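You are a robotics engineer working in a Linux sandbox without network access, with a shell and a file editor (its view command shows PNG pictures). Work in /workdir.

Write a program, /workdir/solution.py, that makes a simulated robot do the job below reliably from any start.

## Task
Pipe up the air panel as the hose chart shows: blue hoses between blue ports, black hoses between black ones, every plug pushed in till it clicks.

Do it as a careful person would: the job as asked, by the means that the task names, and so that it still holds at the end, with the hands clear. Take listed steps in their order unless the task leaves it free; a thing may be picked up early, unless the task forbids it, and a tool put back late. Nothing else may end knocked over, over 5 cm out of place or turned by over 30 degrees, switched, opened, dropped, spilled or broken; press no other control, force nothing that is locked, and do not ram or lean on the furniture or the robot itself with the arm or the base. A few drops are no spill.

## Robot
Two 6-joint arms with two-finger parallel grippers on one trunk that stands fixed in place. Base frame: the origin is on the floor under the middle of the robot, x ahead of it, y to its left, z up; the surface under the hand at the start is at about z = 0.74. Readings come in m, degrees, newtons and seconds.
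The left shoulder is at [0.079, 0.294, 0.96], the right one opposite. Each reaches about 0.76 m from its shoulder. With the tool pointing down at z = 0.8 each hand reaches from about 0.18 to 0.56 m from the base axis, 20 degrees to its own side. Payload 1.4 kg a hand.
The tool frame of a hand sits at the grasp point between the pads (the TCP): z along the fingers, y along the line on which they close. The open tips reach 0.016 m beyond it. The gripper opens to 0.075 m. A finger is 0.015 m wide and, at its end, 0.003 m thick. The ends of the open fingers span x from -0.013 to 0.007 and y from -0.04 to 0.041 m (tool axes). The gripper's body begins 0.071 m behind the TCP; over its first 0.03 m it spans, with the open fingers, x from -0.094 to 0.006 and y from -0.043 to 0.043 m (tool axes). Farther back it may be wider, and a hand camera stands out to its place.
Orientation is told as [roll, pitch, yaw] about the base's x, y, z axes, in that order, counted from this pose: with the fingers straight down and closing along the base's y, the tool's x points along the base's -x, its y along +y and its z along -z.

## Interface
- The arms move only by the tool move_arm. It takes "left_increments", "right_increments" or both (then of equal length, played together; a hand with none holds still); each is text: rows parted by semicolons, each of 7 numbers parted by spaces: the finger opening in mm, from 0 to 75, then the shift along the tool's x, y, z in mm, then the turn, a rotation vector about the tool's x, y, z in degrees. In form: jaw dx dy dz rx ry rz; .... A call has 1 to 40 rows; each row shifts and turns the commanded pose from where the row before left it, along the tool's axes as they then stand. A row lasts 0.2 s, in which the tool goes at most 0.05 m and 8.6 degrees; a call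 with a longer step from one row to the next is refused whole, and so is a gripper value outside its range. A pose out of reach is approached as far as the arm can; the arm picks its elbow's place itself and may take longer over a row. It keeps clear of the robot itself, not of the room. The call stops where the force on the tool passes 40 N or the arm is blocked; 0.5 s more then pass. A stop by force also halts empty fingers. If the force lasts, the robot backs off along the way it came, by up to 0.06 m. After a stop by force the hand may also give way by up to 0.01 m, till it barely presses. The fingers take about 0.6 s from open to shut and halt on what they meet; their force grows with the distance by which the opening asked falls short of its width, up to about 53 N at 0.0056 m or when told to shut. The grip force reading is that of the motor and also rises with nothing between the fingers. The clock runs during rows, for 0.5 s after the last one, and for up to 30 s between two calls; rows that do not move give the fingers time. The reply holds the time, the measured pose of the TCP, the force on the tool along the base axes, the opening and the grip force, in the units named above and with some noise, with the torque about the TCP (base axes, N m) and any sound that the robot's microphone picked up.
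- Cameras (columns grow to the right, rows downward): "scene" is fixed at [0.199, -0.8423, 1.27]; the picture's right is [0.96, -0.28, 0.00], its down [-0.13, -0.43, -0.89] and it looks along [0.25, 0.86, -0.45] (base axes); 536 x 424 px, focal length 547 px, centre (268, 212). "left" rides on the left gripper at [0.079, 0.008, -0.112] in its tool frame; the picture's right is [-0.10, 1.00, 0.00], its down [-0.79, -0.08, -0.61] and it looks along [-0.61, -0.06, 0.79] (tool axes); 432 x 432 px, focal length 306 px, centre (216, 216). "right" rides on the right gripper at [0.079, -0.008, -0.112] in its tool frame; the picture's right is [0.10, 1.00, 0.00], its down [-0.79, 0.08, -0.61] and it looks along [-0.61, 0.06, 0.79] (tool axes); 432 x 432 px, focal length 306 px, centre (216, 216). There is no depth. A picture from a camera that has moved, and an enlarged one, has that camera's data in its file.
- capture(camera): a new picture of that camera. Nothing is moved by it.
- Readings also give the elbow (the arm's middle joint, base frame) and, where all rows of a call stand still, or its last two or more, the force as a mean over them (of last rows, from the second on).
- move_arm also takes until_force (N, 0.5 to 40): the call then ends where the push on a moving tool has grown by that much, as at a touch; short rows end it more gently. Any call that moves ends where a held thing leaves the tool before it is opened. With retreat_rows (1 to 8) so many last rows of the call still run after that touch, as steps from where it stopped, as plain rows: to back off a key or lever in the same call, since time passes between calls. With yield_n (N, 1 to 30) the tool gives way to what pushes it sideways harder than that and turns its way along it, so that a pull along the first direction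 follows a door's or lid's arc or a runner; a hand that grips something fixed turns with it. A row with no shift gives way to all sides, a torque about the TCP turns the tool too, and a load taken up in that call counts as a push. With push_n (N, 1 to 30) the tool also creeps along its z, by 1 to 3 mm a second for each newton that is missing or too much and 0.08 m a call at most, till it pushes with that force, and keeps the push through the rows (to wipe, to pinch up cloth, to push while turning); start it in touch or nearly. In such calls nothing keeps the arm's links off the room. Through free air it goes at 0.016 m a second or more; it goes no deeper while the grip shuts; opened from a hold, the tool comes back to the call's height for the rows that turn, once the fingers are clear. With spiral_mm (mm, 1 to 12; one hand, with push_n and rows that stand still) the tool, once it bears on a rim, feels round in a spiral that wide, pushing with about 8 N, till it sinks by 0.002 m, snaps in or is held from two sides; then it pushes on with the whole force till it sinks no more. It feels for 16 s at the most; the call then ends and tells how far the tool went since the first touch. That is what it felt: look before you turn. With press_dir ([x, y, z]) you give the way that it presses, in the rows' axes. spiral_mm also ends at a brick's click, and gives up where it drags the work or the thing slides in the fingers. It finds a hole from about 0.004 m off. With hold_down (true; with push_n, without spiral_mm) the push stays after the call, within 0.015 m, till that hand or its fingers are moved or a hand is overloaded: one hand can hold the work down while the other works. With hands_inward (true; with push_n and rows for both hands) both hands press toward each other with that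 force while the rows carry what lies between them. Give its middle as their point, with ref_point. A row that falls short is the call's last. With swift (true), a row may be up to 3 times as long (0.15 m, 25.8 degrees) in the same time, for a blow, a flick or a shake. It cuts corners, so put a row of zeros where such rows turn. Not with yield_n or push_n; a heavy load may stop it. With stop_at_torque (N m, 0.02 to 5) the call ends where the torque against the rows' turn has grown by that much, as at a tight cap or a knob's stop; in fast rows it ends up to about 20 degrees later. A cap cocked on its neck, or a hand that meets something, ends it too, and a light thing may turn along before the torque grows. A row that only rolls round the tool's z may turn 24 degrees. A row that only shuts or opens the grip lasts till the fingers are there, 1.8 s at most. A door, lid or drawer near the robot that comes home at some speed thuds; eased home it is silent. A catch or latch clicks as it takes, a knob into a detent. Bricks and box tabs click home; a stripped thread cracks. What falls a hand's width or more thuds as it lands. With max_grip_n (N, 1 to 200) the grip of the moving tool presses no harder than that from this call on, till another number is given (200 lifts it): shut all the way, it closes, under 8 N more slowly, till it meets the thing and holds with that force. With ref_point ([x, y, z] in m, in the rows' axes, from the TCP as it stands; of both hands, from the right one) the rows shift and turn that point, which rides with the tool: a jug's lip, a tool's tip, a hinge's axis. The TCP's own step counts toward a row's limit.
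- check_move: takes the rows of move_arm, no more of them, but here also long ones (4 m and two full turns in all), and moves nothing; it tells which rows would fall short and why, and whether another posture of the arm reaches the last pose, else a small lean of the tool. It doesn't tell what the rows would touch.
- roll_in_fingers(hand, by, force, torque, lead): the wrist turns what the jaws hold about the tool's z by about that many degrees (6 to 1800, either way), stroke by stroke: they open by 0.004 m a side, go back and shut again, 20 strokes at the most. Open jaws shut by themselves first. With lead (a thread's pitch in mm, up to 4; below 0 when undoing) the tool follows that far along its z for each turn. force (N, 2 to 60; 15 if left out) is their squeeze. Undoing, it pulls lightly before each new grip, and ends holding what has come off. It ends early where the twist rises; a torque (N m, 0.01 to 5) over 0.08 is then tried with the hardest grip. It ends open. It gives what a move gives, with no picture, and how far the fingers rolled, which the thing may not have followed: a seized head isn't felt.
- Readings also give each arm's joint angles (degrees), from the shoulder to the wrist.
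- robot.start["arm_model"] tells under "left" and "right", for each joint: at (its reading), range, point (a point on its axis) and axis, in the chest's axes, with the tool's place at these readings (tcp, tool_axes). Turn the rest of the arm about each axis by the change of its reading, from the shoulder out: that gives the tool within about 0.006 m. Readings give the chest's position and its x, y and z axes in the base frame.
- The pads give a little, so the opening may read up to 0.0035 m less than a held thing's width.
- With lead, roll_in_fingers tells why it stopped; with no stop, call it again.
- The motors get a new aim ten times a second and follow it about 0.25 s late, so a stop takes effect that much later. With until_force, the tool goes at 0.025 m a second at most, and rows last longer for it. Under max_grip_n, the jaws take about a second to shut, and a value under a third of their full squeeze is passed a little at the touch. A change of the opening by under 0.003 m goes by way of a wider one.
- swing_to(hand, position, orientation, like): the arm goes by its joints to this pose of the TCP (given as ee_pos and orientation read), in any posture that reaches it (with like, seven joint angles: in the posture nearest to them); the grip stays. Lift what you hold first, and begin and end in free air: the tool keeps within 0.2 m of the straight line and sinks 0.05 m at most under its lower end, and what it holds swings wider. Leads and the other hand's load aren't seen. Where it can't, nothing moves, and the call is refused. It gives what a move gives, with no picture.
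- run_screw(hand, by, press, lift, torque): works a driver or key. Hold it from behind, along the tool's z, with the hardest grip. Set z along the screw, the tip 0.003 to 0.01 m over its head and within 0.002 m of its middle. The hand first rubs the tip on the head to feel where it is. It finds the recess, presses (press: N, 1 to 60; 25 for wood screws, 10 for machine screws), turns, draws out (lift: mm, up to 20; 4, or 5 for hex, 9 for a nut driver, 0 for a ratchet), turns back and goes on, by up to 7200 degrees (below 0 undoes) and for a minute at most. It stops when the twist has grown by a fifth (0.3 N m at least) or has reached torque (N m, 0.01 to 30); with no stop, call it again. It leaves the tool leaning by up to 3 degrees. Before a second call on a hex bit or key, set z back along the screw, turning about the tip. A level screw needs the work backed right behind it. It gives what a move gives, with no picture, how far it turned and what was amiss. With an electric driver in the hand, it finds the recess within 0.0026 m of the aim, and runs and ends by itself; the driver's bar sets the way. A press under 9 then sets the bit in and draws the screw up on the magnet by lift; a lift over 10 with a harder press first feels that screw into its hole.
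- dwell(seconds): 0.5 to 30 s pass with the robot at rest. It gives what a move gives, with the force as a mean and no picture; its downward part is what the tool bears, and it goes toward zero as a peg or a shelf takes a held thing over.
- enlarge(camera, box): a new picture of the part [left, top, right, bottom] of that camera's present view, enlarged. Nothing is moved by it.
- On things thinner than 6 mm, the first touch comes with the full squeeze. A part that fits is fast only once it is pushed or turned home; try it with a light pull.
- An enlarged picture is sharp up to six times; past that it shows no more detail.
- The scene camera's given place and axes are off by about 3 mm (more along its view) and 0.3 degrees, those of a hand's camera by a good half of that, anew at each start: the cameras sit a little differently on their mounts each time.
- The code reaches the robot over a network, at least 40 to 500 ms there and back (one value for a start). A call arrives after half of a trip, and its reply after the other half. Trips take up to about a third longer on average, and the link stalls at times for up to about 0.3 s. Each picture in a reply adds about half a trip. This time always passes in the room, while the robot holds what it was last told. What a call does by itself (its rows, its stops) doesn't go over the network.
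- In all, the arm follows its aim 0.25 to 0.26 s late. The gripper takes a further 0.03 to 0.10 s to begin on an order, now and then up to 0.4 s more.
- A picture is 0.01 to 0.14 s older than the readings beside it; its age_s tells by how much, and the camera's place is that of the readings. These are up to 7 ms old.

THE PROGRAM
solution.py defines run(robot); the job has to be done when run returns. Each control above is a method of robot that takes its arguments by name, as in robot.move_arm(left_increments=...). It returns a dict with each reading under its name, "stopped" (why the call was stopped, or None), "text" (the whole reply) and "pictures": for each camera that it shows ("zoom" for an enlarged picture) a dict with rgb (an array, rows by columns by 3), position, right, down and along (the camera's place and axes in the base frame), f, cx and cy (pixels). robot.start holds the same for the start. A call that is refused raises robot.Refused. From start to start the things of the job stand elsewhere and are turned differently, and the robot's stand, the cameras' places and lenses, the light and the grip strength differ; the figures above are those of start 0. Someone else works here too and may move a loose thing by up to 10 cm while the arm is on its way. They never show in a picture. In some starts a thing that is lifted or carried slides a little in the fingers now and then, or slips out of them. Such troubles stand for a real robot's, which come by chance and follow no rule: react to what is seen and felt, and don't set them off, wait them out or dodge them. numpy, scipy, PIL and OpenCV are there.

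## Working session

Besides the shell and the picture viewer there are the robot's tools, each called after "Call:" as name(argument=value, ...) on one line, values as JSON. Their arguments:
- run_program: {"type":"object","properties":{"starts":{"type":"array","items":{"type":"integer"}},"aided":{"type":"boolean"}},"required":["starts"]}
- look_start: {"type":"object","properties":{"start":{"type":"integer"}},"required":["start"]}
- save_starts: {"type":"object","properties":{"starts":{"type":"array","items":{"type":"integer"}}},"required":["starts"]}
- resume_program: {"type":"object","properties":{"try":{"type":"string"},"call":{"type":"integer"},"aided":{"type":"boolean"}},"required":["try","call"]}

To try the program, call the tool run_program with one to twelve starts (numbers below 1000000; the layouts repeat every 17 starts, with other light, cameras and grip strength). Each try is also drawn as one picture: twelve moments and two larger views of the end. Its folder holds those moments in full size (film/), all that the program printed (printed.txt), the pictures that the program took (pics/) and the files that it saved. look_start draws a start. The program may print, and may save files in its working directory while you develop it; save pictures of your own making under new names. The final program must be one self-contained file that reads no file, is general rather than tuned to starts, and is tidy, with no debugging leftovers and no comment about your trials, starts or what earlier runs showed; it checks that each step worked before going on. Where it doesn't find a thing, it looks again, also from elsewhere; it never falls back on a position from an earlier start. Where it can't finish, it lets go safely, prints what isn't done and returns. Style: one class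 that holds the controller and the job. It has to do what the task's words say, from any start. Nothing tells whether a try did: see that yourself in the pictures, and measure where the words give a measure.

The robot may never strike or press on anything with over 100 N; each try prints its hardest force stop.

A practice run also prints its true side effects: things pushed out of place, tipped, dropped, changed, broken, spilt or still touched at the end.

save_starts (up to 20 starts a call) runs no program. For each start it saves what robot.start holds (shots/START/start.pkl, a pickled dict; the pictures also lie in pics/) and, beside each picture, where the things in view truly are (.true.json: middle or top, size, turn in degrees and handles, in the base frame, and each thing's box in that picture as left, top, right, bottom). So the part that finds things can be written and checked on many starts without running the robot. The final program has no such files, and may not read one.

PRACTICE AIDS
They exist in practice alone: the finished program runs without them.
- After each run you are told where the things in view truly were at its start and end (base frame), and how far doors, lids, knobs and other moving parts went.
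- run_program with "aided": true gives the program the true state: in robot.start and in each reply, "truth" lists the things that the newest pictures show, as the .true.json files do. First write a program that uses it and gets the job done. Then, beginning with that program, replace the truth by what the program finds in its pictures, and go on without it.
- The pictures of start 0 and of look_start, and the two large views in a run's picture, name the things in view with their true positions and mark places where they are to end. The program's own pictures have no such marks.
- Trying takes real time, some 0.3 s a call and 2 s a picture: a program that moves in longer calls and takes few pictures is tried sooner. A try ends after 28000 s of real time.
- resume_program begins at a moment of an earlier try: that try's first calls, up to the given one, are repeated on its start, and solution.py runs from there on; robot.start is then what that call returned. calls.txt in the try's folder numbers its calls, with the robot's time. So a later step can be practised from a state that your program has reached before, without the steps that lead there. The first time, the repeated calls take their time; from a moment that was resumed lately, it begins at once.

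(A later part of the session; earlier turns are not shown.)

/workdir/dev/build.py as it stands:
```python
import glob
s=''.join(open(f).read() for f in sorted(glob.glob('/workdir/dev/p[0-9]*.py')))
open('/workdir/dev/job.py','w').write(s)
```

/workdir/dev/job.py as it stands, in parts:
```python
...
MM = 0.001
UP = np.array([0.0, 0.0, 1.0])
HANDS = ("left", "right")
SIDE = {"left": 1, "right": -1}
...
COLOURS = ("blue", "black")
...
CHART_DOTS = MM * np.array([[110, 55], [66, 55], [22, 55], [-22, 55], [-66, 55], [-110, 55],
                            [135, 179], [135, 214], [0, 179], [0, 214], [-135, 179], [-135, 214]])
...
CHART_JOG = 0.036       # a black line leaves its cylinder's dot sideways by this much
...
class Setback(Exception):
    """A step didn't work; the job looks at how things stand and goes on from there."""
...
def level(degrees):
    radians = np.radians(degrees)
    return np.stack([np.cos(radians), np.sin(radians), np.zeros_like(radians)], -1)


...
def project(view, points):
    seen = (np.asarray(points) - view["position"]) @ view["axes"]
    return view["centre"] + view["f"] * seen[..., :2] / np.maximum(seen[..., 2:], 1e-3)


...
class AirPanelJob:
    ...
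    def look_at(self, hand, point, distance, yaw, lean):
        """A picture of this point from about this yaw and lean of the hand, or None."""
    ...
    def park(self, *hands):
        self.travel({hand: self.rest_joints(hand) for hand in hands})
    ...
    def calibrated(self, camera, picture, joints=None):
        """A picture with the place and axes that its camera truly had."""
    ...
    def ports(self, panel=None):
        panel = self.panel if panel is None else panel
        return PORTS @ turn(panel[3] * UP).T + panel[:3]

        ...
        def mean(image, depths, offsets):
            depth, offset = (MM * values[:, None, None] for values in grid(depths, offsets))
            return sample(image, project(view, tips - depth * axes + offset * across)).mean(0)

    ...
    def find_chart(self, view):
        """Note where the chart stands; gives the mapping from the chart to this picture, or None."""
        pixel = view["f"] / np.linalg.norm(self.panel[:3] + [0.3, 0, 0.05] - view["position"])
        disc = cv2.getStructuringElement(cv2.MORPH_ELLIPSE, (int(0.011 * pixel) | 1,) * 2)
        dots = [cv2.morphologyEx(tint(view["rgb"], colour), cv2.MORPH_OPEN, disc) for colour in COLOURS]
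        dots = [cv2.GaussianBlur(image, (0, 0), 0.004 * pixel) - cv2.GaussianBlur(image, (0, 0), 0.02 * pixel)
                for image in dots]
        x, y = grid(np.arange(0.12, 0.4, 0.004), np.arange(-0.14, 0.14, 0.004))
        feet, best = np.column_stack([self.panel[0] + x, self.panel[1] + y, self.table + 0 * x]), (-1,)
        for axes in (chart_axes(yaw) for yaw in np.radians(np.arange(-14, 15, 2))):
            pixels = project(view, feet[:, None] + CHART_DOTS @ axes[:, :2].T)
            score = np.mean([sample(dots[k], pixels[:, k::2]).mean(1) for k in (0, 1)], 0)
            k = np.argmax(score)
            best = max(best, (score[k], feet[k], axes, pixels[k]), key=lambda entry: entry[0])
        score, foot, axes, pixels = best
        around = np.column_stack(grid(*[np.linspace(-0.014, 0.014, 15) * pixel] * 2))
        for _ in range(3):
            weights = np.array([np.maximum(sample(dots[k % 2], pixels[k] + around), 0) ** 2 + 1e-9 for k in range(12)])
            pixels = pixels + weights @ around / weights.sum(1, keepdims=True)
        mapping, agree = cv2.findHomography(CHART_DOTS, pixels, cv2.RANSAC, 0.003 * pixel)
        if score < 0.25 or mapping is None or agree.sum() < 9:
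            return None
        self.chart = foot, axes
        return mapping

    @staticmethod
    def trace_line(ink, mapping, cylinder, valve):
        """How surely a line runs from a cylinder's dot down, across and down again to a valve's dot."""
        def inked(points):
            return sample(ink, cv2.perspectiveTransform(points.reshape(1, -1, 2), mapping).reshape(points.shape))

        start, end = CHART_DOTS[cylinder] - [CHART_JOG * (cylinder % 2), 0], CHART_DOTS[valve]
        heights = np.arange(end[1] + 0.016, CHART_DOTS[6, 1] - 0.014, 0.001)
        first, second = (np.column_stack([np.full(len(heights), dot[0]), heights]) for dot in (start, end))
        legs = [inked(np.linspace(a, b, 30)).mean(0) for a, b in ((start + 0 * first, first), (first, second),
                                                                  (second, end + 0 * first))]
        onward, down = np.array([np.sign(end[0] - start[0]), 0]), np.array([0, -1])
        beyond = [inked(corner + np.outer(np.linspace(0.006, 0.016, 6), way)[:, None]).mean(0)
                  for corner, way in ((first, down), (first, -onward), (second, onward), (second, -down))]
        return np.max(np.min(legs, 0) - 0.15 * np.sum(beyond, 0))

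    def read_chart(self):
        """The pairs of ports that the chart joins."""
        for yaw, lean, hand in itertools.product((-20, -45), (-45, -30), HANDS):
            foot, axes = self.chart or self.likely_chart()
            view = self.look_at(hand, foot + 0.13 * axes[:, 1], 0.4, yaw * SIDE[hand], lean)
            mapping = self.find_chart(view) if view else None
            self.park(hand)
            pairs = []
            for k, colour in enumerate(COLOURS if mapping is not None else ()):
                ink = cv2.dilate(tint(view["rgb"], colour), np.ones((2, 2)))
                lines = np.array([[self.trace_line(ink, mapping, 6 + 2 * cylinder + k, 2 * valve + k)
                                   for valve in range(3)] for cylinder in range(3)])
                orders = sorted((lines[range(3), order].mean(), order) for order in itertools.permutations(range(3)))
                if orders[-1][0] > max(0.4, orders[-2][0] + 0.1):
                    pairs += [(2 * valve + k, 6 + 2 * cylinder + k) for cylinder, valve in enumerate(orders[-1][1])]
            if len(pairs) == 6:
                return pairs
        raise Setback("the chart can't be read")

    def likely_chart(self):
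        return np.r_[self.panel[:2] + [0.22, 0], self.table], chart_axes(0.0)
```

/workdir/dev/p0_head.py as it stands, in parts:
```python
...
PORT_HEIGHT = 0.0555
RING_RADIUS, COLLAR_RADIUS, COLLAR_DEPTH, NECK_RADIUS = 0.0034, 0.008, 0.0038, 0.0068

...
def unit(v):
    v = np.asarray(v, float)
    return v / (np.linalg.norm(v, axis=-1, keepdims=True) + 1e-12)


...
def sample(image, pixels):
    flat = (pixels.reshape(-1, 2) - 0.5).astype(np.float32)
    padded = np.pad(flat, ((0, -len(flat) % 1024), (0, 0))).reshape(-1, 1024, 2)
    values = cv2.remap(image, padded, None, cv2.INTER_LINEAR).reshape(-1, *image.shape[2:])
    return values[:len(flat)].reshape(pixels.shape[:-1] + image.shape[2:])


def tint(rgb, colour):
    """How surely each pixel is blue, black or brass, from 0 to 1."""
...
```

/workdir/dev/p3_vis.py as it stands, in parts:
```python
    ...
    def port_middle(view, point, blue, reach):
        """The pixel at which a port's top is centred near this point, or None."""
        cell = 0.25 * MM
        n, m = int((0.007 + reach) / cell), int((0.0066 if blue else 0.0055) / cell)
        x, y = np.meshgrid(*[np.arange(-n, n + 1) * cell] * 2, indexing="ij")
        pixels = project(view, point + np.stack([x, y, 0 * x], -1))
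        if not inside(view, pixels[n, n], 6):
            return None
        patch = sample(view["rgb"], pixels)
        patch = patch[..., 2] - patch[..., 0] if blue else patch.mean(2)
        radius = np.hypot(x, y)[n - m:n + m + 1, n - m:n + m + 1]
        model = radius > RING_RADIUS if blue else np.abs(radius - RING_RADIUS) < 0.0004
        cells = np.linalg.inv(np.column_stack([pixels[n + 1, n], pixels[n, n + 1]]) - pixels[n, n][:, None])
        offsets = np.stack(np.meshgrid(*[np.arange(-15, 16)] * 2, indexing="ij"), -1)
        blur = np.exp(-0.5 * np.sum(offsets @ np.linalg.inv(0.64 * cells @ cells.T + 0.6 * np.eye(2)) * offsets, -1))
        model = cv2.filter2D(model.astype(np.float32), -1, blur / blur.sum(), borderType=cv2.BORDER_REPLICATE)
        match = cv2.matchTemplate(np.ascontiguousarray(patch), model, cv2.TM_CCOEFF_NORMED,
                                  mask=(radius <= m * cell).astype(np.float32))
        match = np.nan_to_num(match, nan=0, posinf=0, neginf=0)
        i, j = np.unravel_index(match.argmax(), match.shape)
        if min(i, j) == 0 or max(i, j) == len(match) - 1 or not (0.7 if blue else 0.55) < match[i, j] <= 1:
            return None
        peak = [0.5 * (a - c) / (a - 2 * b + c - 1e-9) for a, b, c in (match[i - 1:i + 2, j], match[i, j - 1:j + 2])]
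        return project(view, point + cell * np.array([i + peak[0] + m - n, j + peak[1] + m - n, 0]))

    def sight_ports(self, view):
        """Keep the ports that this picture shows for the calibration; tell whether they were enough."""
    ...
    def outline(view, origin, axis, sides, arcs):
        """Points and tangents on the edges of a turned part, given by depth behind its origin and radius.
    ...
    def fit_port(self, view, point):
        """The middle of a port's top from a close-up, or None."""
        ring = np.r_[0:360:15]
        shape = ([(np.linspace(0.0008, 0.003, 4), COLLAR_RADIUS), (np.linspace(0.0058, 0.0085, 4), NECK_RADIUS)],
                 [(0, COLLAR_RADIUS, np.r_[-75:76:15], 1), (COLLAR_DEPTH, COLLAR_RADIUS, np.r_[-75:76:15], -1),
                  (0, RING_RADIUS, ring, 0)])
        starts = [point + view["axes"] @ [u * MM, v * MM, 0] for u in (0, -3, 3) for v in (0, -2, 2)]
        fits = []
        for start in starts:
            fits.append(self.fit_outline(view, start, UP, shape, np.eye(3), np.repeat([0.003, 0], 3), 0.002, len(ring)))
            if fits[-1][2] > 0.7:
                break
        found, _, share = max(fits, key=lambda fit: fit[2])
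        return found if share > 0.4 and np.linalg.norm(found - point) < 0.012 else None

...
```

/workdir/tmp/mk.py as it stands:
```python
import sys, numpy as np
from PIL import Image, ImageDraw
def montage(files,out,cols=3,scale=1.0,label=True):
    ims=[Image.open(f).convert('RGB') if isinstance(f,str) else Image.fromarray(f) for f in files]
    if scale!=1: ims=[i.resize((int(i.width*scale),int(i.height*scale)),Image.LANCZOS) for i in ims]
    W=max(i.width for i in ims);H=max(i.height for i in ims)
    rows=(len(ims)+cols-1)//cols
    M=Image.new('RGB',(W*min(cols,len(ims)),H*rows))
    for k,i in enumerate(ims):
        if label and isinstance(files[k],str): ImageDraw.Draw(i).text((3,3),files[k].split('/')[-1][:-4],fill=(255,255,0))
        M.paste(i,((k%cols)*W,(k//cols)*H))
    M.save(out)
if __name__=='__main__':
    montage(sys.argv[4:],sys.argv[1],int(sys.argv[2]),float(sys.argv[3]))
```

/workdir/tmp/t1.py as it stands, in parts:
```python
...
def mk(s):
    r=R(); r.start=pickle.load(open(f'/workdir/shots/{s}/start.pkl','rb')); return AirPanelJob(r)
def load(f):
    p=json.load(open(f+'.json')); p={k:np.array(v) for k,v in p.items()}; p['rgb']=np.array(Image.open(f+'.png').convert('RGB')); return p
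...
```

Call:
run_program(starts=[0,5], aided=true)

```text
start 0: the program ran to its end; ended at 176 s after 86 calls; force stops 0; side effects: none; picture: runs/010_start0/film.png
truly, at the start (base frame, m): blue air hose middle [0.416, 0.358, 0.744]; blue hose plug middle [0.385, 0.253, 0.746], turned -6.0 degrees; blue hose plug middle [0.423, 0.247, 0.746], turned -3.0 degrees; black air hose middle [0.295, -0.293, 0.742]; black hose plug middle [0.316, -0.184, 0.746], turned -22.0 degrees; black hose plug middle [0.353, -0.199, 0.746], turned -22.0 degrees; blue air hose middle [0.448, 0.381, 0.744]; blue hose plug middle [0.467, 0.271, 0.747], turned 9.0 degrees; blue hose plug middle [0.505, 0.285, 0.746], turned 22.0 degrees; black air hose middle [0.466, -0.337, 0.743]; black hose plug middle [0.46, -0.226, 0.746], turned -6.0 degrees; black hose plug middle [0.5, -0.231, 0.746], turned -4.0 degrees; blue air hose middle [0.669, 0.364, 0.743]; blue hose plug middle [0.592, 0.285, 0.746], turned 142.0 degrees; blue hose plug middle [0.625, 0.263, 0.746], turned 144.0 degrees; black air hose middle [0.634, -0.32, 0.743]
truly, at the end (base frame, m): blue air hose middle [0.416, 0.358, 0.744]; blue hose plug middle [0.385, 0.253, 0.746], turned -6.0 degrees; blue hose plug middle [0.423, 0.247, 0.746], turned -3.0 degrees; black air hose middle [0.295, -0.293, 0.742]; black hose plug middle [0.316, -0.184, 0.746], turned -22.0 degrees; black hose plug middle [0.353, -0.199, 0.746], turned -22.0 degrees; blue air hose middle [0.448, 0.381, 0.744]; blue hose plug middle [0.467, 0.271, 0.747], turned 9.0 degrees; black air hose middle [0.466, -0.337, 0.743]; black hose plug middle [0.46, -0.226, 0.746], turned -6.0 degrees; black hose plug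 middle [0.5, -0.231, 0.746], turned -4.0 degrees; blue air hose middle [0.669, 0.364, 0.743]; blue hose plug middle [0.592, 0.285, 0.746], turned 142.0 degrees; blue hose plug middle [0.625, 0.263, 0.746], turned 144.0 degrees; black air hose middle [0.634, -0.32, 0.743]; black hose plug middle [0.572, -0.228, 0.746], turned 25.0 degrees

start 5: the program ran to its end; ended at 144 s after 68 calls; force stops 0; side effects: none; picture: runs/010_start5/film.png
truly, at the start (base frame, m): blue air hose middle [0.312, 0.273, 0.743]; blue hose plug middle [0.32, 0.162, 0.746], turned -169.0 degrees; blue hose plug middle [0.359, 0.172, 0.746], turned -167.0 degrees; black air hose middle [0.326, -0.268, 0.743]; black hose plug middle [0.308, -0.158, 0.746], turned 0.0 degrees; black hose plug middle [0.348, -0.159, 0.746], turned 3.0 degrees; blue air hose middle [0.418, 0.308, 0.743]; blue hose plug middle [0.434, 0.198, 0.746], turned -165.0 degrees; blue hose plug middle [0.472, 0.211, 0.746], turned -163.0 degrees; black air hose middle [0.466, -0.344, 0.743]; black hose plug middle [0.475, -0.233, 0.746], turned -13.0 degrees; black hose plug middle [0.514, -0.243, 0.746], turned -11.0 degrees; blue air hose middle [0.646, 0.188, 0.743]; blue hose plug middle [0.662, 0.078, 0.746], turned -166.0 degrees; blue hose plug middle [0.7, 0.091, 0.746], turned -164.0 degrees; black air hose middle [0.601, -0.344, 0.743]
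truly, at the end (base frame, m): blue air hose middle [0.312, 0.273, 0.743]; blue hose plug middle [0.32, 0.162, 0.746], turned -169.0 degrees; blue hose plug middle [0.359, 0.172, 0.746], turned -167.0 degrees; black air hose middle [0.326, -0.268, 0.743]; black hose plug middle [0.308, -0.158, 0.746], turned 0.0 degrees; black hose plug middle [0.348, -0.159, 0.746], turned 3.0 degrees; blue air hose middle [0.418, 0.308, 0.743]; blue hose plug middle [0.434, 0.198, 0.746], turned -165.0 degrees; blue hose plug middle [0.472, 0.211, 0.746], turned -163.0 degrees; black air hose middle [0.466, -0.344, 0.743]; black hose plug middle [0.475, -0.233, 0.746], turned -13.0 degrees; black hose plug middle [0.514, -0.243, 0.746], turned -11.0 degrees; blue air hose middle [0.646, 0.188, 0.743]; blue hose plug middle [0.662, 0.078, 0.746], turned -166.0 degrees; blue hose plug middle [0.7, 0.091, 0.746], turned -164.0 degrees; black air hose middle [0.601, -0.344, 0.743]
```

```bash
cd /workdir; for s in 0 5; do grep -v move_arm runs/010_start$s/log.txt; done; grep move_arm runs/010_start0/log.txt | sed 's/array//g' | awk 'NR%3==0' | cut -c1-120; python3 tmp/mk.py tmp/a.png 7 0.5 $(ls runs/010_start0/pics/*.png | tail -n +4)
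```

```text
[ 0.448   0.024   0.7955 -0.0262]
[0.4451 0.034  0.796  0.011 ] [('left', 9), ('left', 7), ('left', 9), ('left', 11), ('left', 12), ('right', 6), ('right', 12), ('right', 9), ('right', 11), ('right', 11)]
the chart can't be read
1.0
1.0
1.0
1.0
[ 0.444  -0.016   0.7955  0.    ]
[ 0.4446 -0.0252  0.7963 -0.0177] [('left', 7), ('left', 5), ('left', 6), ('left', 8), ('left', 6), ('right', 8), ('right', 8), ('right', 9), ('right', 11), ('right', 12)]
[(4, 6), (0, 8), (2, 10), (5, 7), (1, 9), (3, 11)] (array([ 0.7606, -0.0372,  0.7408]), array([[ 0.1045,  0.4973, -0.8613],
       [ 0.9945, -0.0523,  0.0905],
       [ 0.    ,  0.866 ,  0.5   ]]))
1.0
1.0
1.0
1.0
10.2 move_arm [('left', ([ 2. , -2.5,  1.9])), ('right', ([-0.7,  0.1,  0.2]))] None
22.4 move_arm [('left', ([ 1.8, -2.4,  2.1])), ('right', ([-0.8,  0.2,  0.2]))] None
35.8 move_arm [('left', ([ 0.4,  0.9, -0.2])), ('right', ([0.8, 2.3, 1.4]))] None
45.5 move_arm [('left', ([ 0.2,  0.8, -0.2])), ('right', ([1.6, 2.7, 1.8]))] None
56.8 move_arm [('left', ([3. , 1.5, 0.2])), ('right', ([ 1.3, -0.2, -1.4]))] None
67.5 move_arm [('left', ([-2.9, -0.5, -1.4])), ('right', ([ 2.2, -0.7,  1.4]))] None
78.7 move_arm [('left', ([1.4, 0.5, 0.1])), ('right', ([ 2.5, -1.9, -0.5]))] None
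88.8 move_arm [('left', ([ 2. , -0.4, -0.2])), ('right', ([-2.3, -1.5, -1. ]))] None
99.4 move_arm [('left', ([ 2.4, -2. ,  1. ])), ('right', ([4. , 1.5, 1.5]))] None
110.5 move_arm [('left', ([-2.8,  0.7,  0.2])), ('right', ([ 1.8,  1. , -0. ]))] None
123.2 move_arm [('left', ([ 2.9, -0.6,  0.4])), ('right', ([-3. , -1.5, -0.3]))] None
135.0 move_arm [('left', ([-1.1,  1.9, -1. ])), ('right', ([1.3, 1.2, 0.4]))] None
141.7 move_arm [('left', ([ 3.2, -1.2, -0.1])), ('right', ([1.1, 1.3, 0.3]))] None
148.0 move_arm [('left', ([ 1.2, -0.8,  1.7])), ('right', ([1.2, 1.3, 0.1]))] None
154.0 move_arm [('left', ([ 5.5, -0.4, -0.2])), ('right', ([1. , 1.3, 0.2]))] None
160.4 move_arm [('left', ([ 3.5, -0.1,  0.1])), ('right', ([ 0.5, -0.5,  1.4]))] None
166.6 move_arm [('left', ([ 3.5, -0.1,  0.2])), ('right', ([ 1.9,  1. , -1.9]))] None
176.3 move_arm [('left', ([ 3.3, -0.1,  0.4])), ('right', ([ 1.7, -0.1,  0.3]))] None
```

View /workdir/tmp/a.png

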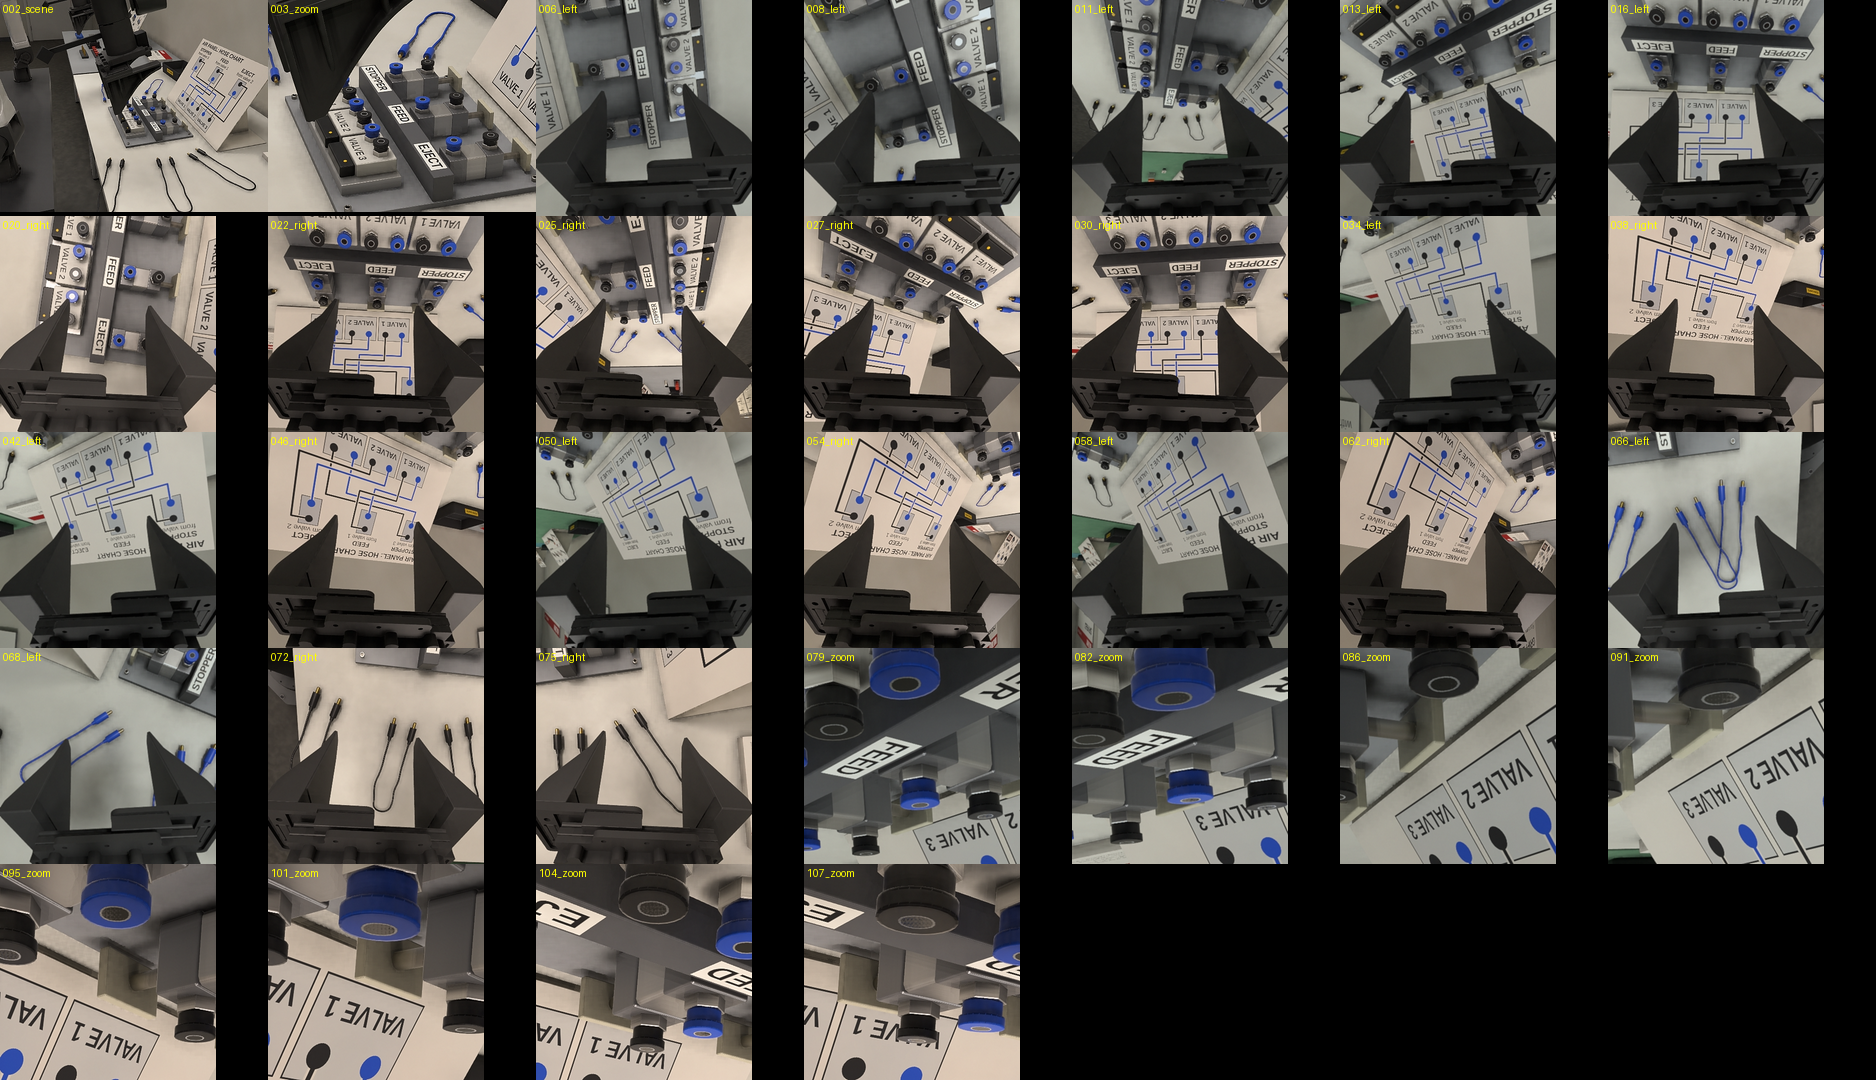

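```bash
cd /workdir && cat > tmp/t2.py <<'E'
import sys; sys.path.insert(0,'/workdir/tmp')
from t1 import *
from mk import montage
def rec(run,s):
    j=mk(s); j.panel_guess,j.errors,j.chart,V=pickle.load(open(f'/workdir/runs/{run}_start{s}/rec.pkl','rb')); return j,V
if __name__=='__main__':
  ims=[]
  for s,ks in ((0,range(12,20)),(5,[12])):
    j,V=rec('010',s)
    for k in ks:
        c,p,q,tr=V[k]; v=j.calibrated(c,p,q); m=j.find_chart(v)
        print(s,k,c,m is not None,j.chart and j.chart[0])
        if m is None: continue
        for i,col in enumerate(COLOURS):
            ink = cv2.dilate(tint(v["rgb"], col), np.ones((2, 2)))
            print(np.array([[j.trace_line(ink,m,6+2*a+i,2*b+i) for b in range(3)] for a in range(3)]).round(2).tolist())
        Y,Z=np.meshgrid(np.arange(.23,-.23,-.001),np.arange(.26,.02,-.001))
        px=cv2.perspectiveTransform(np.stack([Y,Z],-1),m)
        ims.append(sample(v['rgb'],px).astype(np.uint8)); ims.append((sample(np.dstack([tint(v['rgb'],'black'),0*ink,tint(v['rgb'],'blue')]),px)*255).astype(np.uint8))
  montage(ims[:8]+ims[-2:],'/workdir/tmp/a.png',2)
E
python3 tmp/t2.py
```

```text
0 12 left True [0.6691 0.002  0.7405]
[[0.6100000143051147, 0.5, 0.49000000953674316], [0.5899999737739563, 0.46000000834465027, 0.33000001311302185], [0.07000000029802322, 0.12999999523162842, 0.07000000029802322]]
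[[0.6100000143051147, 0.3499999940395355, 0.5400000214576721], [0.9300000071525574, 0.5799999833106995, 0.4699999988079071], [0.3700000047683716, 0.3499999940395355, 0.23999999463558197]]
0 13 right True [0.6731 0.006  0.7405]
[[0.4699999988079071, 0.47999998927116394, 0.6000000238418579], [0.75, 0.6299999952316284, 0.6499999761581421], [0.550000011920929, 0.9100000262260437, 0.47999998927116394]]
[[0.6100000143051147, 0.3700000047683716, 0.8199999928474426], [0.9800000190734863, 0.5600000023841858, 0.6200000047683716], [0.5199999809265137, 1.0, 0.75]]
0 14 left True [0.6691 0.002  0.7405]
[[0.5899999737739563, 0.5199999809265137, 0.5799999833106995], [0.7300000190734863, 0.5899999737739563, 0.38999998569488525], [0.3199999928474426, 0.3700000047683716, 0.2199999988079071]]
[[0.6200000047683716, 0.36000001430511475, 0.5799999833106995], [0.949999988079071, 0.5799999833106995, 0.46000000834465027], [0.5099999904632568, 0.6600000262260437, 0.5299999713897705]]
0 15 right True [0.6691 0.006  0.7405]
[[0.4699999988079071, 0.47999998927116394, 0.6100000143051147], [0.7300000190734863, 0.6399999856948853, 0.6499999761581421], [0.550000011920929, 0.9100000262260437, 0.47999998927116394]]
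[[0.6100000143051147, 0.3799999952316284, 0.8100000023841858], [0.9800000190734863, 0.5799999833106995, 0.6299999952316284], [0.5199999809265137, 1.0, 0.75]]
0 16 left True [ 0.6651 -0.006   0.7405]
[[0.6200000047683716, 0.46000000834465027, 0.25], [0.33000001311302185, 0.27000001072883606, 0.1899999976158142], [0.17000000178813934, 0.14000000059604645, 0.09000000357627869]]
[[0.6200000047683716, 0.30000001192092896, 0.2800000011920929], [0.30000001192092896, 0.23000000417232513, 0.10999999940395355], [0.0, 0.029999999329447746, 0.009999999776482582]]
0 17 right True [0.6691 0.014  0.7405]
[[0.15000000596046448, 0.18000000715255737, 0.27000001072883606], [0.20999999344348907, 0.33000001311302185, 0.46000000834465027], [0.1899999976158142, 0.5400000214576721, 0.4699999988079071]]
[[0.25, 0.25, 0.3499999940395355], [0.6899999976158142, 0.5400000214576721, 0.6100000143051147], [0.5600000023841858, 0.9800000190734863, 0.75]]
0 18 left True [ 0.6651 -0.002   0.7405]
[[0.5899999737739563, 0.4399999976158142, 0.25], [0.3199999928474426, 0.23000000417232513, 0.1899999976158142], [0.12999999523162842, 0.09000000357627869, 0.09000000357627869]]
[[0.6200000047683716, 0.25, 0.25999999046325684], [0.2800000011920929, 0.18000000715255737, 0.14000000059604645], [0.0, 0.029999999329447746, 0.019999999552965164]]
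0 19 right True [0.6651 0.01   0.7405]
[[0.14000000059604645, 0.1899999976158142, 0.2800000011920929], [0.20999999344348907, 0.38999998569488525, 0.5600000023841858], [0.2199999988079071, 0.5899999737739563, 0.46000000834465027]]
[[0.3499999940395355, 0.28999999165534973, 0.44999998807907104], [0.8299999833106995, 0.5600000023841858, 0.6000000238418579], [0.5400000214576721, 0.9900000095367432, 0.7400000095367432]]
5 12 left True [ 0.7606 -0.0372  0.7408]
[[0.6000000238418579, 0.550000011920929, 0.9100000262260437], [0.8299999833106995, 0.6800000071525574, 0.6800000071525574], [0.5400000214576721, 0.9200000166893005, 0.550000011920929]]
[[0.6399999856948853, 0.38999998569488525, 0.949999988079071], [1.0, 0.5600000023841858, 0.6499999761581421], [0.5199999809265137, 0.9300000071525574, 0.6899999976158142]]
```

View /workdir/tmp/a.png

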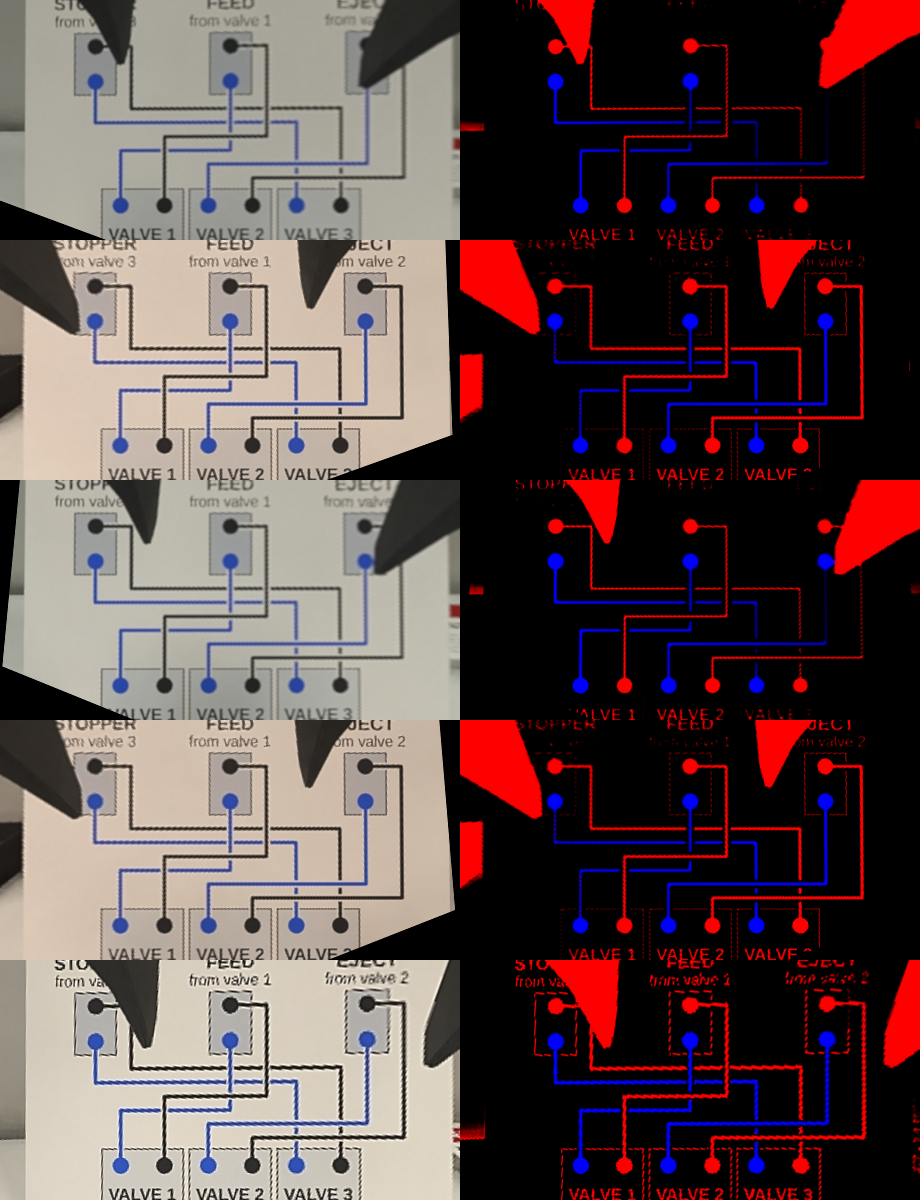

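```bash
cd /workdir && python3 - <<'E'
p='/workdir/dev/p4_chart.py'; s=open(p).read()
i=s.index('        self.chart = foot, axes'); j=s.index('    def likely_chart')
s=s[:i]+'''        self.chart = foot, axes
        flat = MM * np.stack(np.meshgrid(np.arange(-200, 200) + 0.5, np.arange(260) + 0.5), -1)
        return sample(view["rgb"], cv2.perspectiveTransform(flat, mapping))

    @staticmethod
    def trace_line(ink, cylinder, valve):
        """How surely a line runs from a cylinder's dot down, across and down again to a valve's dot."""
        def inked(points):
            return sample(ink, points / MM + [200, 0]).mean(0)

        start, end = CHART_DOTS[cylinder] - [CHART_JOG * (cylinder % 2), 0], CHART_DOTS[valve]
        heights = np.arange(end[1] + 0.02, CHART_DOTS[6, 1] - 0.018, MM)
        first, second = (np.column_stack([np.full(len(heights), dot[0]), heights]) for dot in (start, end))
        legs = [inked(np.linspace(a, b, 30)) for a, b in ((start - [0, 0.012] + 0 * first, first), (first, second),
                                                          (second, end + [0, 0.012] + 0 * first))]
        onward, down = np.array([np.sign(end[0] - start[0]), 0]), np.array([0, -1])
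        beyond = [inked(corner + np.outer(np.linspace(0.006, 0.02, 8), way)[:, None])
                  for corner, way in ((first, down), (first, -onward), (second, onward), (second, -down))]
        return np.max(np.sqrt(np.prod(legs, 0)) - 0.3 * np.sum(beyond, 0))

    def pairs_on(self, flat):
        """The pairs of ports whose lines can be followed without doubt on the flattened chart."""
        dark = 1 - flat / (cv2.morphologyEx(flat, cv2.MORPH_CLOSE, np.ones((11, 11))) + 1)
        dark = cv2.GaussianBlur(dark, (0, 0), 1)
        line = np.clip(dark[..., 0] / 0.15 - 0.6, 0, 1)
        black = np.clip(5 * dark[..., 2] / (dark[..., 0] + 0.01) - 2.7, 0, 1)
        pairs = []
        for k, ink in enumerate((line * (1 - black), line * black)):
            lines = np.array([[self.trace_line(ink, 6 + 2 * cylinder + k, 2 * valve + k) for valve in range(3)]
                              for cylinder in range(3)])
            orders = sorted((lines[range(3), order].mean(), order) for order in itertools.permutations(range(3)))
            if orders[-1][0] > max(0.5, orders[-2][0] + 0.1):
                pairs += [(2 * valve + k, 6 + 2 * cylinder + k) for cylinder, valve in enumerate(orders[-1][1])]
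        return pairs

    def read_chart(self):
        for yaw, lean, hand in itertools.product((-15, -40), (-45, -30), HANDS):
            foot, axes = self.chart or self.likely_chart()
            view = self.look_at(hand, foot + 0.17 * axes[:, 1], 0.42, yaw * SIDE[hand], lean)
            flat = self.find_chart(view) if view else None
            pairs = [] if flat is None else self.pairs_on(flat)
            self.park(hand)
            if len(pairs) == 6:
                return pairs
        raise Setback("the chart can't be read")

'''+s[j:]
s=s.replace("gives the mapping from the chart to this picture, or None","gives it flattened, a millimetre a pixel, or None")
open(p,'w').write(s)
E
python3 dev/build.py; cat > tmp/t3.py <<'E'
from t2 import *
for s,ks in ((0,range(12,20)),(5,[12])):
    j,V=rec('010',s); tl=j.trace_line; L=[]
    j.trace_line=lambda *a:(L.append(tl(*a)),L[-1])[1]
    for k in ks:
        c,p,q,tr=V[k]; v=j.calibrated(c,p,q); m=j.find_chart(v); L.clear()
        print(s,k,j.pairs_on(m),(np.array(L)*100).astype(int))
# port dims
import job
ims=[]
for s in (0,5):
    j,V=rec('010',s)
    for (c,p,q,tr),k in zip(V[-8:],[0,0,7,7,10,10,5,5]):
        v=j.calibrated(c,p,q); P=j.ports()[k]; im=cv2.resize(p['rgb'],None,fx=2,fy=2)
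        ring=np.r_[0:360:15]
        for d,r,col in ((0,.0034,(255,0,0)),(0,.008,(0,255,0)),(.0038,.008,(0,255,0))):
            for u in project(v,P-d*UP+r*level(ring)): cv2.circle(im,tuple((u*2).astype(int).tolist()),2,col,-1)
        u=project(v,P)*2; M=np.float32([[1,0,200-u[0]],[0,1,150-u[1]]]); ims.append(cv2.warpAffine(im,M,(400,260)))
montage(ims,'/workdir/tmp/a.png',4)
E
cd tmp && python3 t3.py
```

```text
0 12 [(4, 6), (0, 8), (2, 10), (5, 7), (1, 9), (3, 11)] [ 53  48  93  81  50  42  58  82  21  56  27  94 100  54  38  37  82  33]
0 13 [(4, 6), (0, 8), (2, 10), (5, 7), (1, 9), (3, 11)] [ 18  24  61  58  45  45  50  90  28  54  22  93  98  50  37  51 100  49]
0 14 [(4, 6), (0, 8), (2, 10), (5, 7), (1, 9), (3, 11)] [ 53  46  93  82  51  42  62  88  27  56  27  94 100  53  35  44  90  42]
0 15 [(4, 6), (0, 8), (2, 10), (5, 7), (1, 9), (3, 11)] [ 21  29  66  58  47  45  49  90  28  55  24  94  97  51  37  51 100  49]
0 16 [(4, 6), (0, 8), (2, 10), (5, 7), (1, 9), (3, 11)] [ 53  46  81  79  48  31  51  75  13  56  25  93 100  52  37  40  86  38]
0 17 [(5, 7), (1, 9), (3, 11)] [ 7  7 50 21  5 27 25 56 25 55 27 95 99 52 38 37 82 33]
0 18 [(4, 6), (0, 8), (2, 10), (5, 7), (1, 9), (3, 11)] [ 53  46  79  79  47  29  24  45   3  56  26  82 100  54  24  19  32   3]
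0 19 [(5, 7), (1, 9), (3, 11)] [ 4  7 45 18 10 29 22 62 24 55 26 95 99 50 40 37 39  1]
5 12 [(4, 6), (0, 8), (2, 10), (5, 7), (1, 9), (3, 11)] [57 43 55 56 33 17 19 38  1 46 16 84 95 45 41 46 91 38]
```

View /workdir/tmp/a.png

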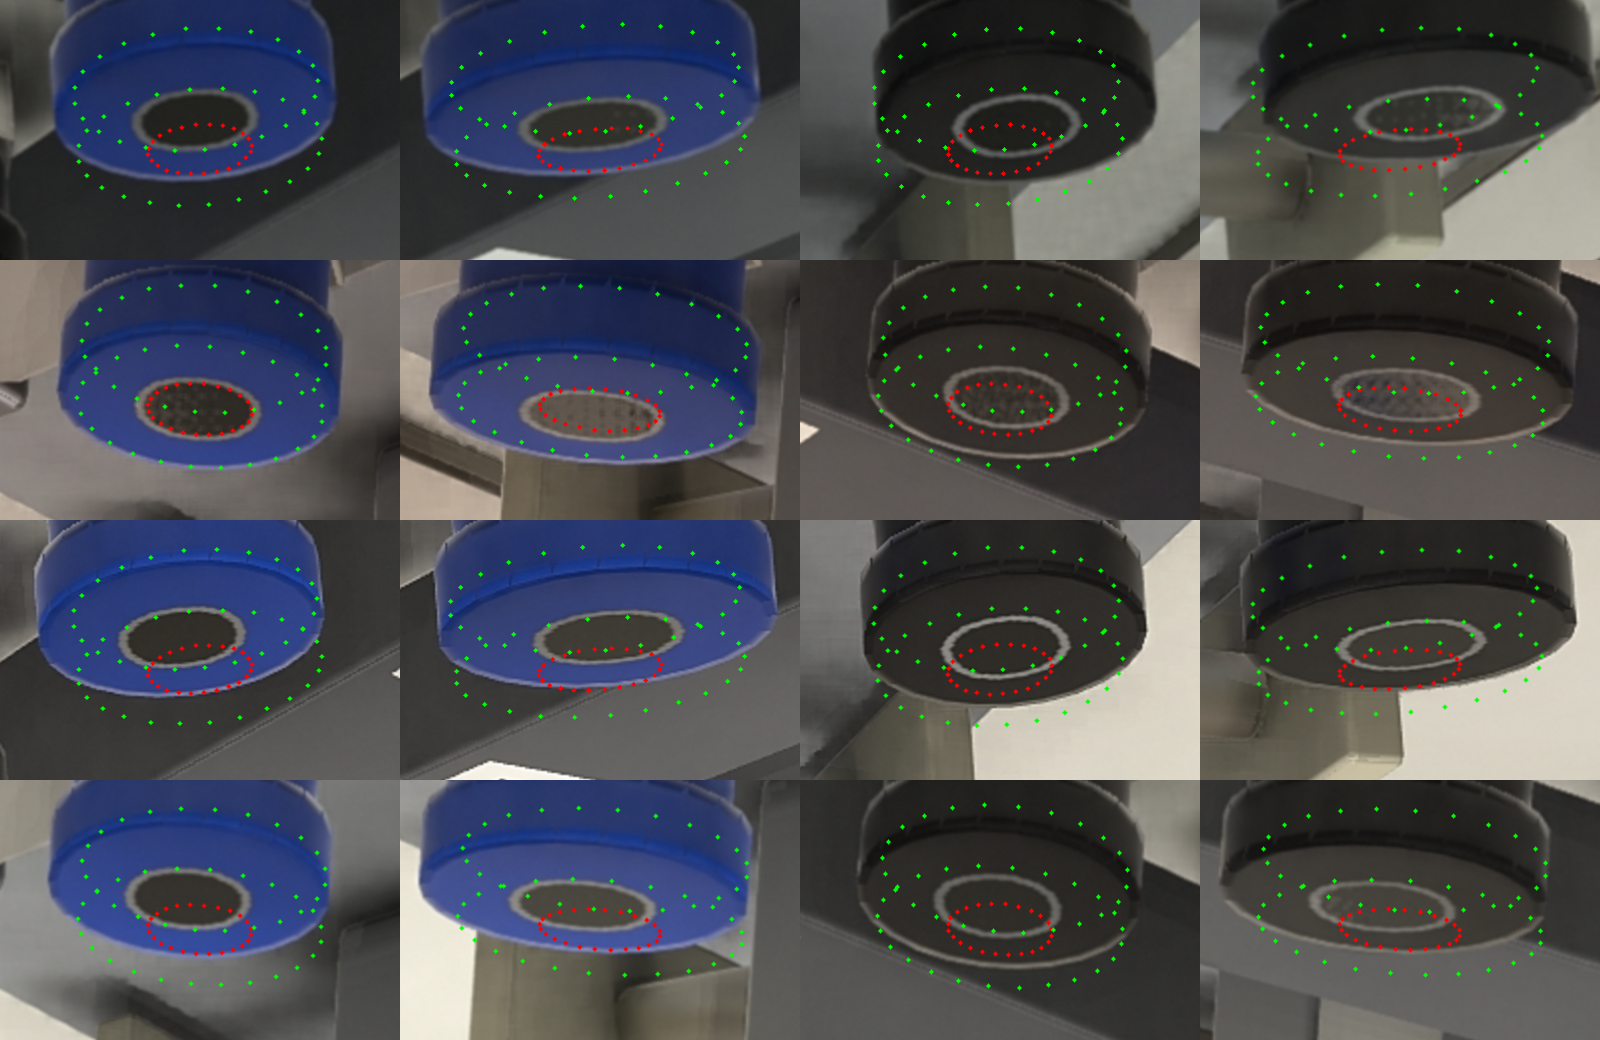

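```bash
cd /workdir && python3 - <<'E'
p='/workdir/dev/p0_head.py'; s=open(p).read()
s=s.replace("0.0034, 0.008, 0.0038, 0.0068","0.0038, 0.0091, 0.0043, 0.0078")
open(p,'w').write(s)
p='/workdir/dev/p3_vis.py'; s=open(p).read()
s=s.replace('''        shape = ([(np.linspace(0.0008, 0.003, 4), COLLAR_RADIUS), (np.linspace(0.0058, 0.0085, 4), NECK_RADIUS)],
                 [(0, COLLAR_RADIUS, np.r_[-75:76:15], 1), (COLLAR_DEPTH, COLLAR_RADIUS, np.r_[-75:76:15], -1),
                  (0, RING_RADIUS, ring, 0)])''','''        shape = ([(np.linspace(0.001, 0.0034, 5), COLLAR_RADIUS), (np.linspace(0.0068, 0.0095, 4), NECK_RADIUS)],
                 [(0, COLLAR_RADIUS - 0.0004, np.r_[-60:61:12], 1), (0, RING_RADIUS, ring, 0)])''')
s=s.replace("(0.0066 if blue else 0.0055)","(0.0072 if blue else 0.006)")
open(p,'w').write(s)
p='/workdir/dev/p4_chart.py'; s=open(p).read()
s=s.replace('''        dark = cv2.GaussianBlur(dark, (0, 0), 1)
        line = np.clip(dark[..., 0] / 0.15 - 0.6, 0, 1)
''','''        line = np.clip(cv2.GaussianBlur(dark[..., 0], (0, 0), 1) / 0.15 - 0.6, 0, 1)
        dark = cv2.GaussianBlur(dark, (0, 0), 2.5)
''').replace("5 * dark[..., 2] / (dark[..., 0] + 0.01) - 2.7","6 * dark[..., 2] / (dark[..., 0] + 0.01) - 3.9")
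open(p,'w').write(s)
E
python3 dev/build.py; cat > tmp/t3.py <<'E'
from t2 import *
for s,ks in ((0,range(12,16)),(5,[12])):
    j,V=rec('010',s); tl=j.trace_line; L=[]
    j.trace_line=lambda *a:(L.append(tl(*a)),L[-1])[1]
    for k in ks:
        c,p,q,tr=V[k]; v=j.calibrated(c,p,q); m=j.find_chart(v); L.clear()
        print(s,k,len(j.pairs_on(m)),(np.array(L)*100).astype(int))
def spy(j):
    fo=j.fit_outline; j.fits=[]
    def f(view,o,a,shape,*x):
        r=fo(view,o,a,shape,*x); j.fits.append((r[2],project(view,j.outline(view,r[0],r[1],*shape)[0]))); return r
    j.fit_outline=f
ims=[]
for s in (0,5):
    j,V=rec('010',s); spy(j); old=j.errors.copy()
    j.errors[:]=0
    print([ (j.sight_ports(j.calibrated(c,p,q)) and len(j.sightings[-1][3])) for c,p,q,tr in V[:12]],j.panel)
    for (c,p,q,tr),k in zip(V[-8:],[0,0,7,7,10,10,5,5]):
        v=j.calibrated(c,p,q); P=j.ports()[k]; im=cv2.resize(p['rgb'],None,fx=2,fy=2); j.fits.clear()
        F=j.fit_port(v,P); sh,px=max(j.fits,key=lambda f:f[0]); r=unit(P-v['position'])
        print(s,k,len(j.fits),round(sh,2),None if F is None else (((F-P)*1000).round(1),((F-P)@r*1000).round(1)))
        for u in px: cv2.circle(im,tuple((u*2).astype(int).tolist()),2,(255,0,0),-1)
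        u=project(v,P)*2; M=np.float32([[1,0,200-u[0]],[0,1,190-u[1]]]); ims.append(cv2.warpAffine(im,M,(400,260)))
montage(ims[::2],'/workdir/tmp/a.png',4)
E
cd tmp && python3 t3.py
```

```text
0 12 6 [ 53  48  92  80  49  43  58  83  20  56  26  93 100  54  37  37  82  37]
0 13 6 [ 50  43  88  78  47  44  63  90  26  56  25  94 100  50  35  51 100  53]
0 14 6 [ 53  46  92  81  49  42  64  90  27  56  27  93 100  53  34  44  90  46]
0 15 6 [ 53  46  91  78  47  44  63  90  26  56  26  94 100  51  35  51 100  53]
5 12 6 [53 49 87 75 46 45 53 78  8 49 19 87 98 47 40 46 94 41]
[False, False, 8, False, 9, 11, 12, 6, 12, 11, 11, False] [0.4449 0.0339 0.7958 0.0117]
0 0 2 0.89 (array([-2.1,  1.6, -0.8]), np.float64(-2.0))
0 0 2 0.85 (array([-3. ,  2.5,  0. ]), np.float64(-3.7))
0 7 1 0.87 (array([ 0.1,  1.6, -0.7]), np.float64(-0.9))
0 7 2 0.92 (array([-0.1,  3.2, -0.7]), np.float64(-2.6))
0 10 1 0.91 (array([-1. , -0.8,  0.3]), np.float64(-1.3))
0 10 1 0.83 (array([-1.3, -1.6,  0.8]), np.float64(-2.2))
0 5 1 0.98 (array([-0.9,  0.1, -0.8]), np.float64(-0.3))
0 5 1 0.94 (array([-2. , -0.6, -0.3]), np.float64(-1.8))
[False, False, 9, 6, 11, 12, 11, 7, 8, 9, 11, 12] [ 0.4444 -0.0254  0.7963 -0.0184]
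5 0 2 0.89 (array([-2.9,  1.8, -0.6]), np.float64(-2.8))
5 0 2 0.81 (array([-2.3,  3.5, -0.2]), np.float64(-3.8))
5 7 1 0.92 (array([-0.6,  2. , -0.2]), np.float64(-1.8))
5 7 1 0.91 (array([-0.4,  2.6, -0.3]), np.float64(-2.3))
5 10 2 0.89 (array([ 0.2, -1.1, -1.7]), np.float64(0.1))
5 10 2 0.77 (array([-0.1, -1.7, -0.9]), np.float64(-1.0))
5 5 2 0.92 (array([-0. , -0.3, -1.5]), np.float64(0.5))
5 5 2 0.94 (array([-0.2, -1.4, -1. ]), np.float64(-0.6))
```

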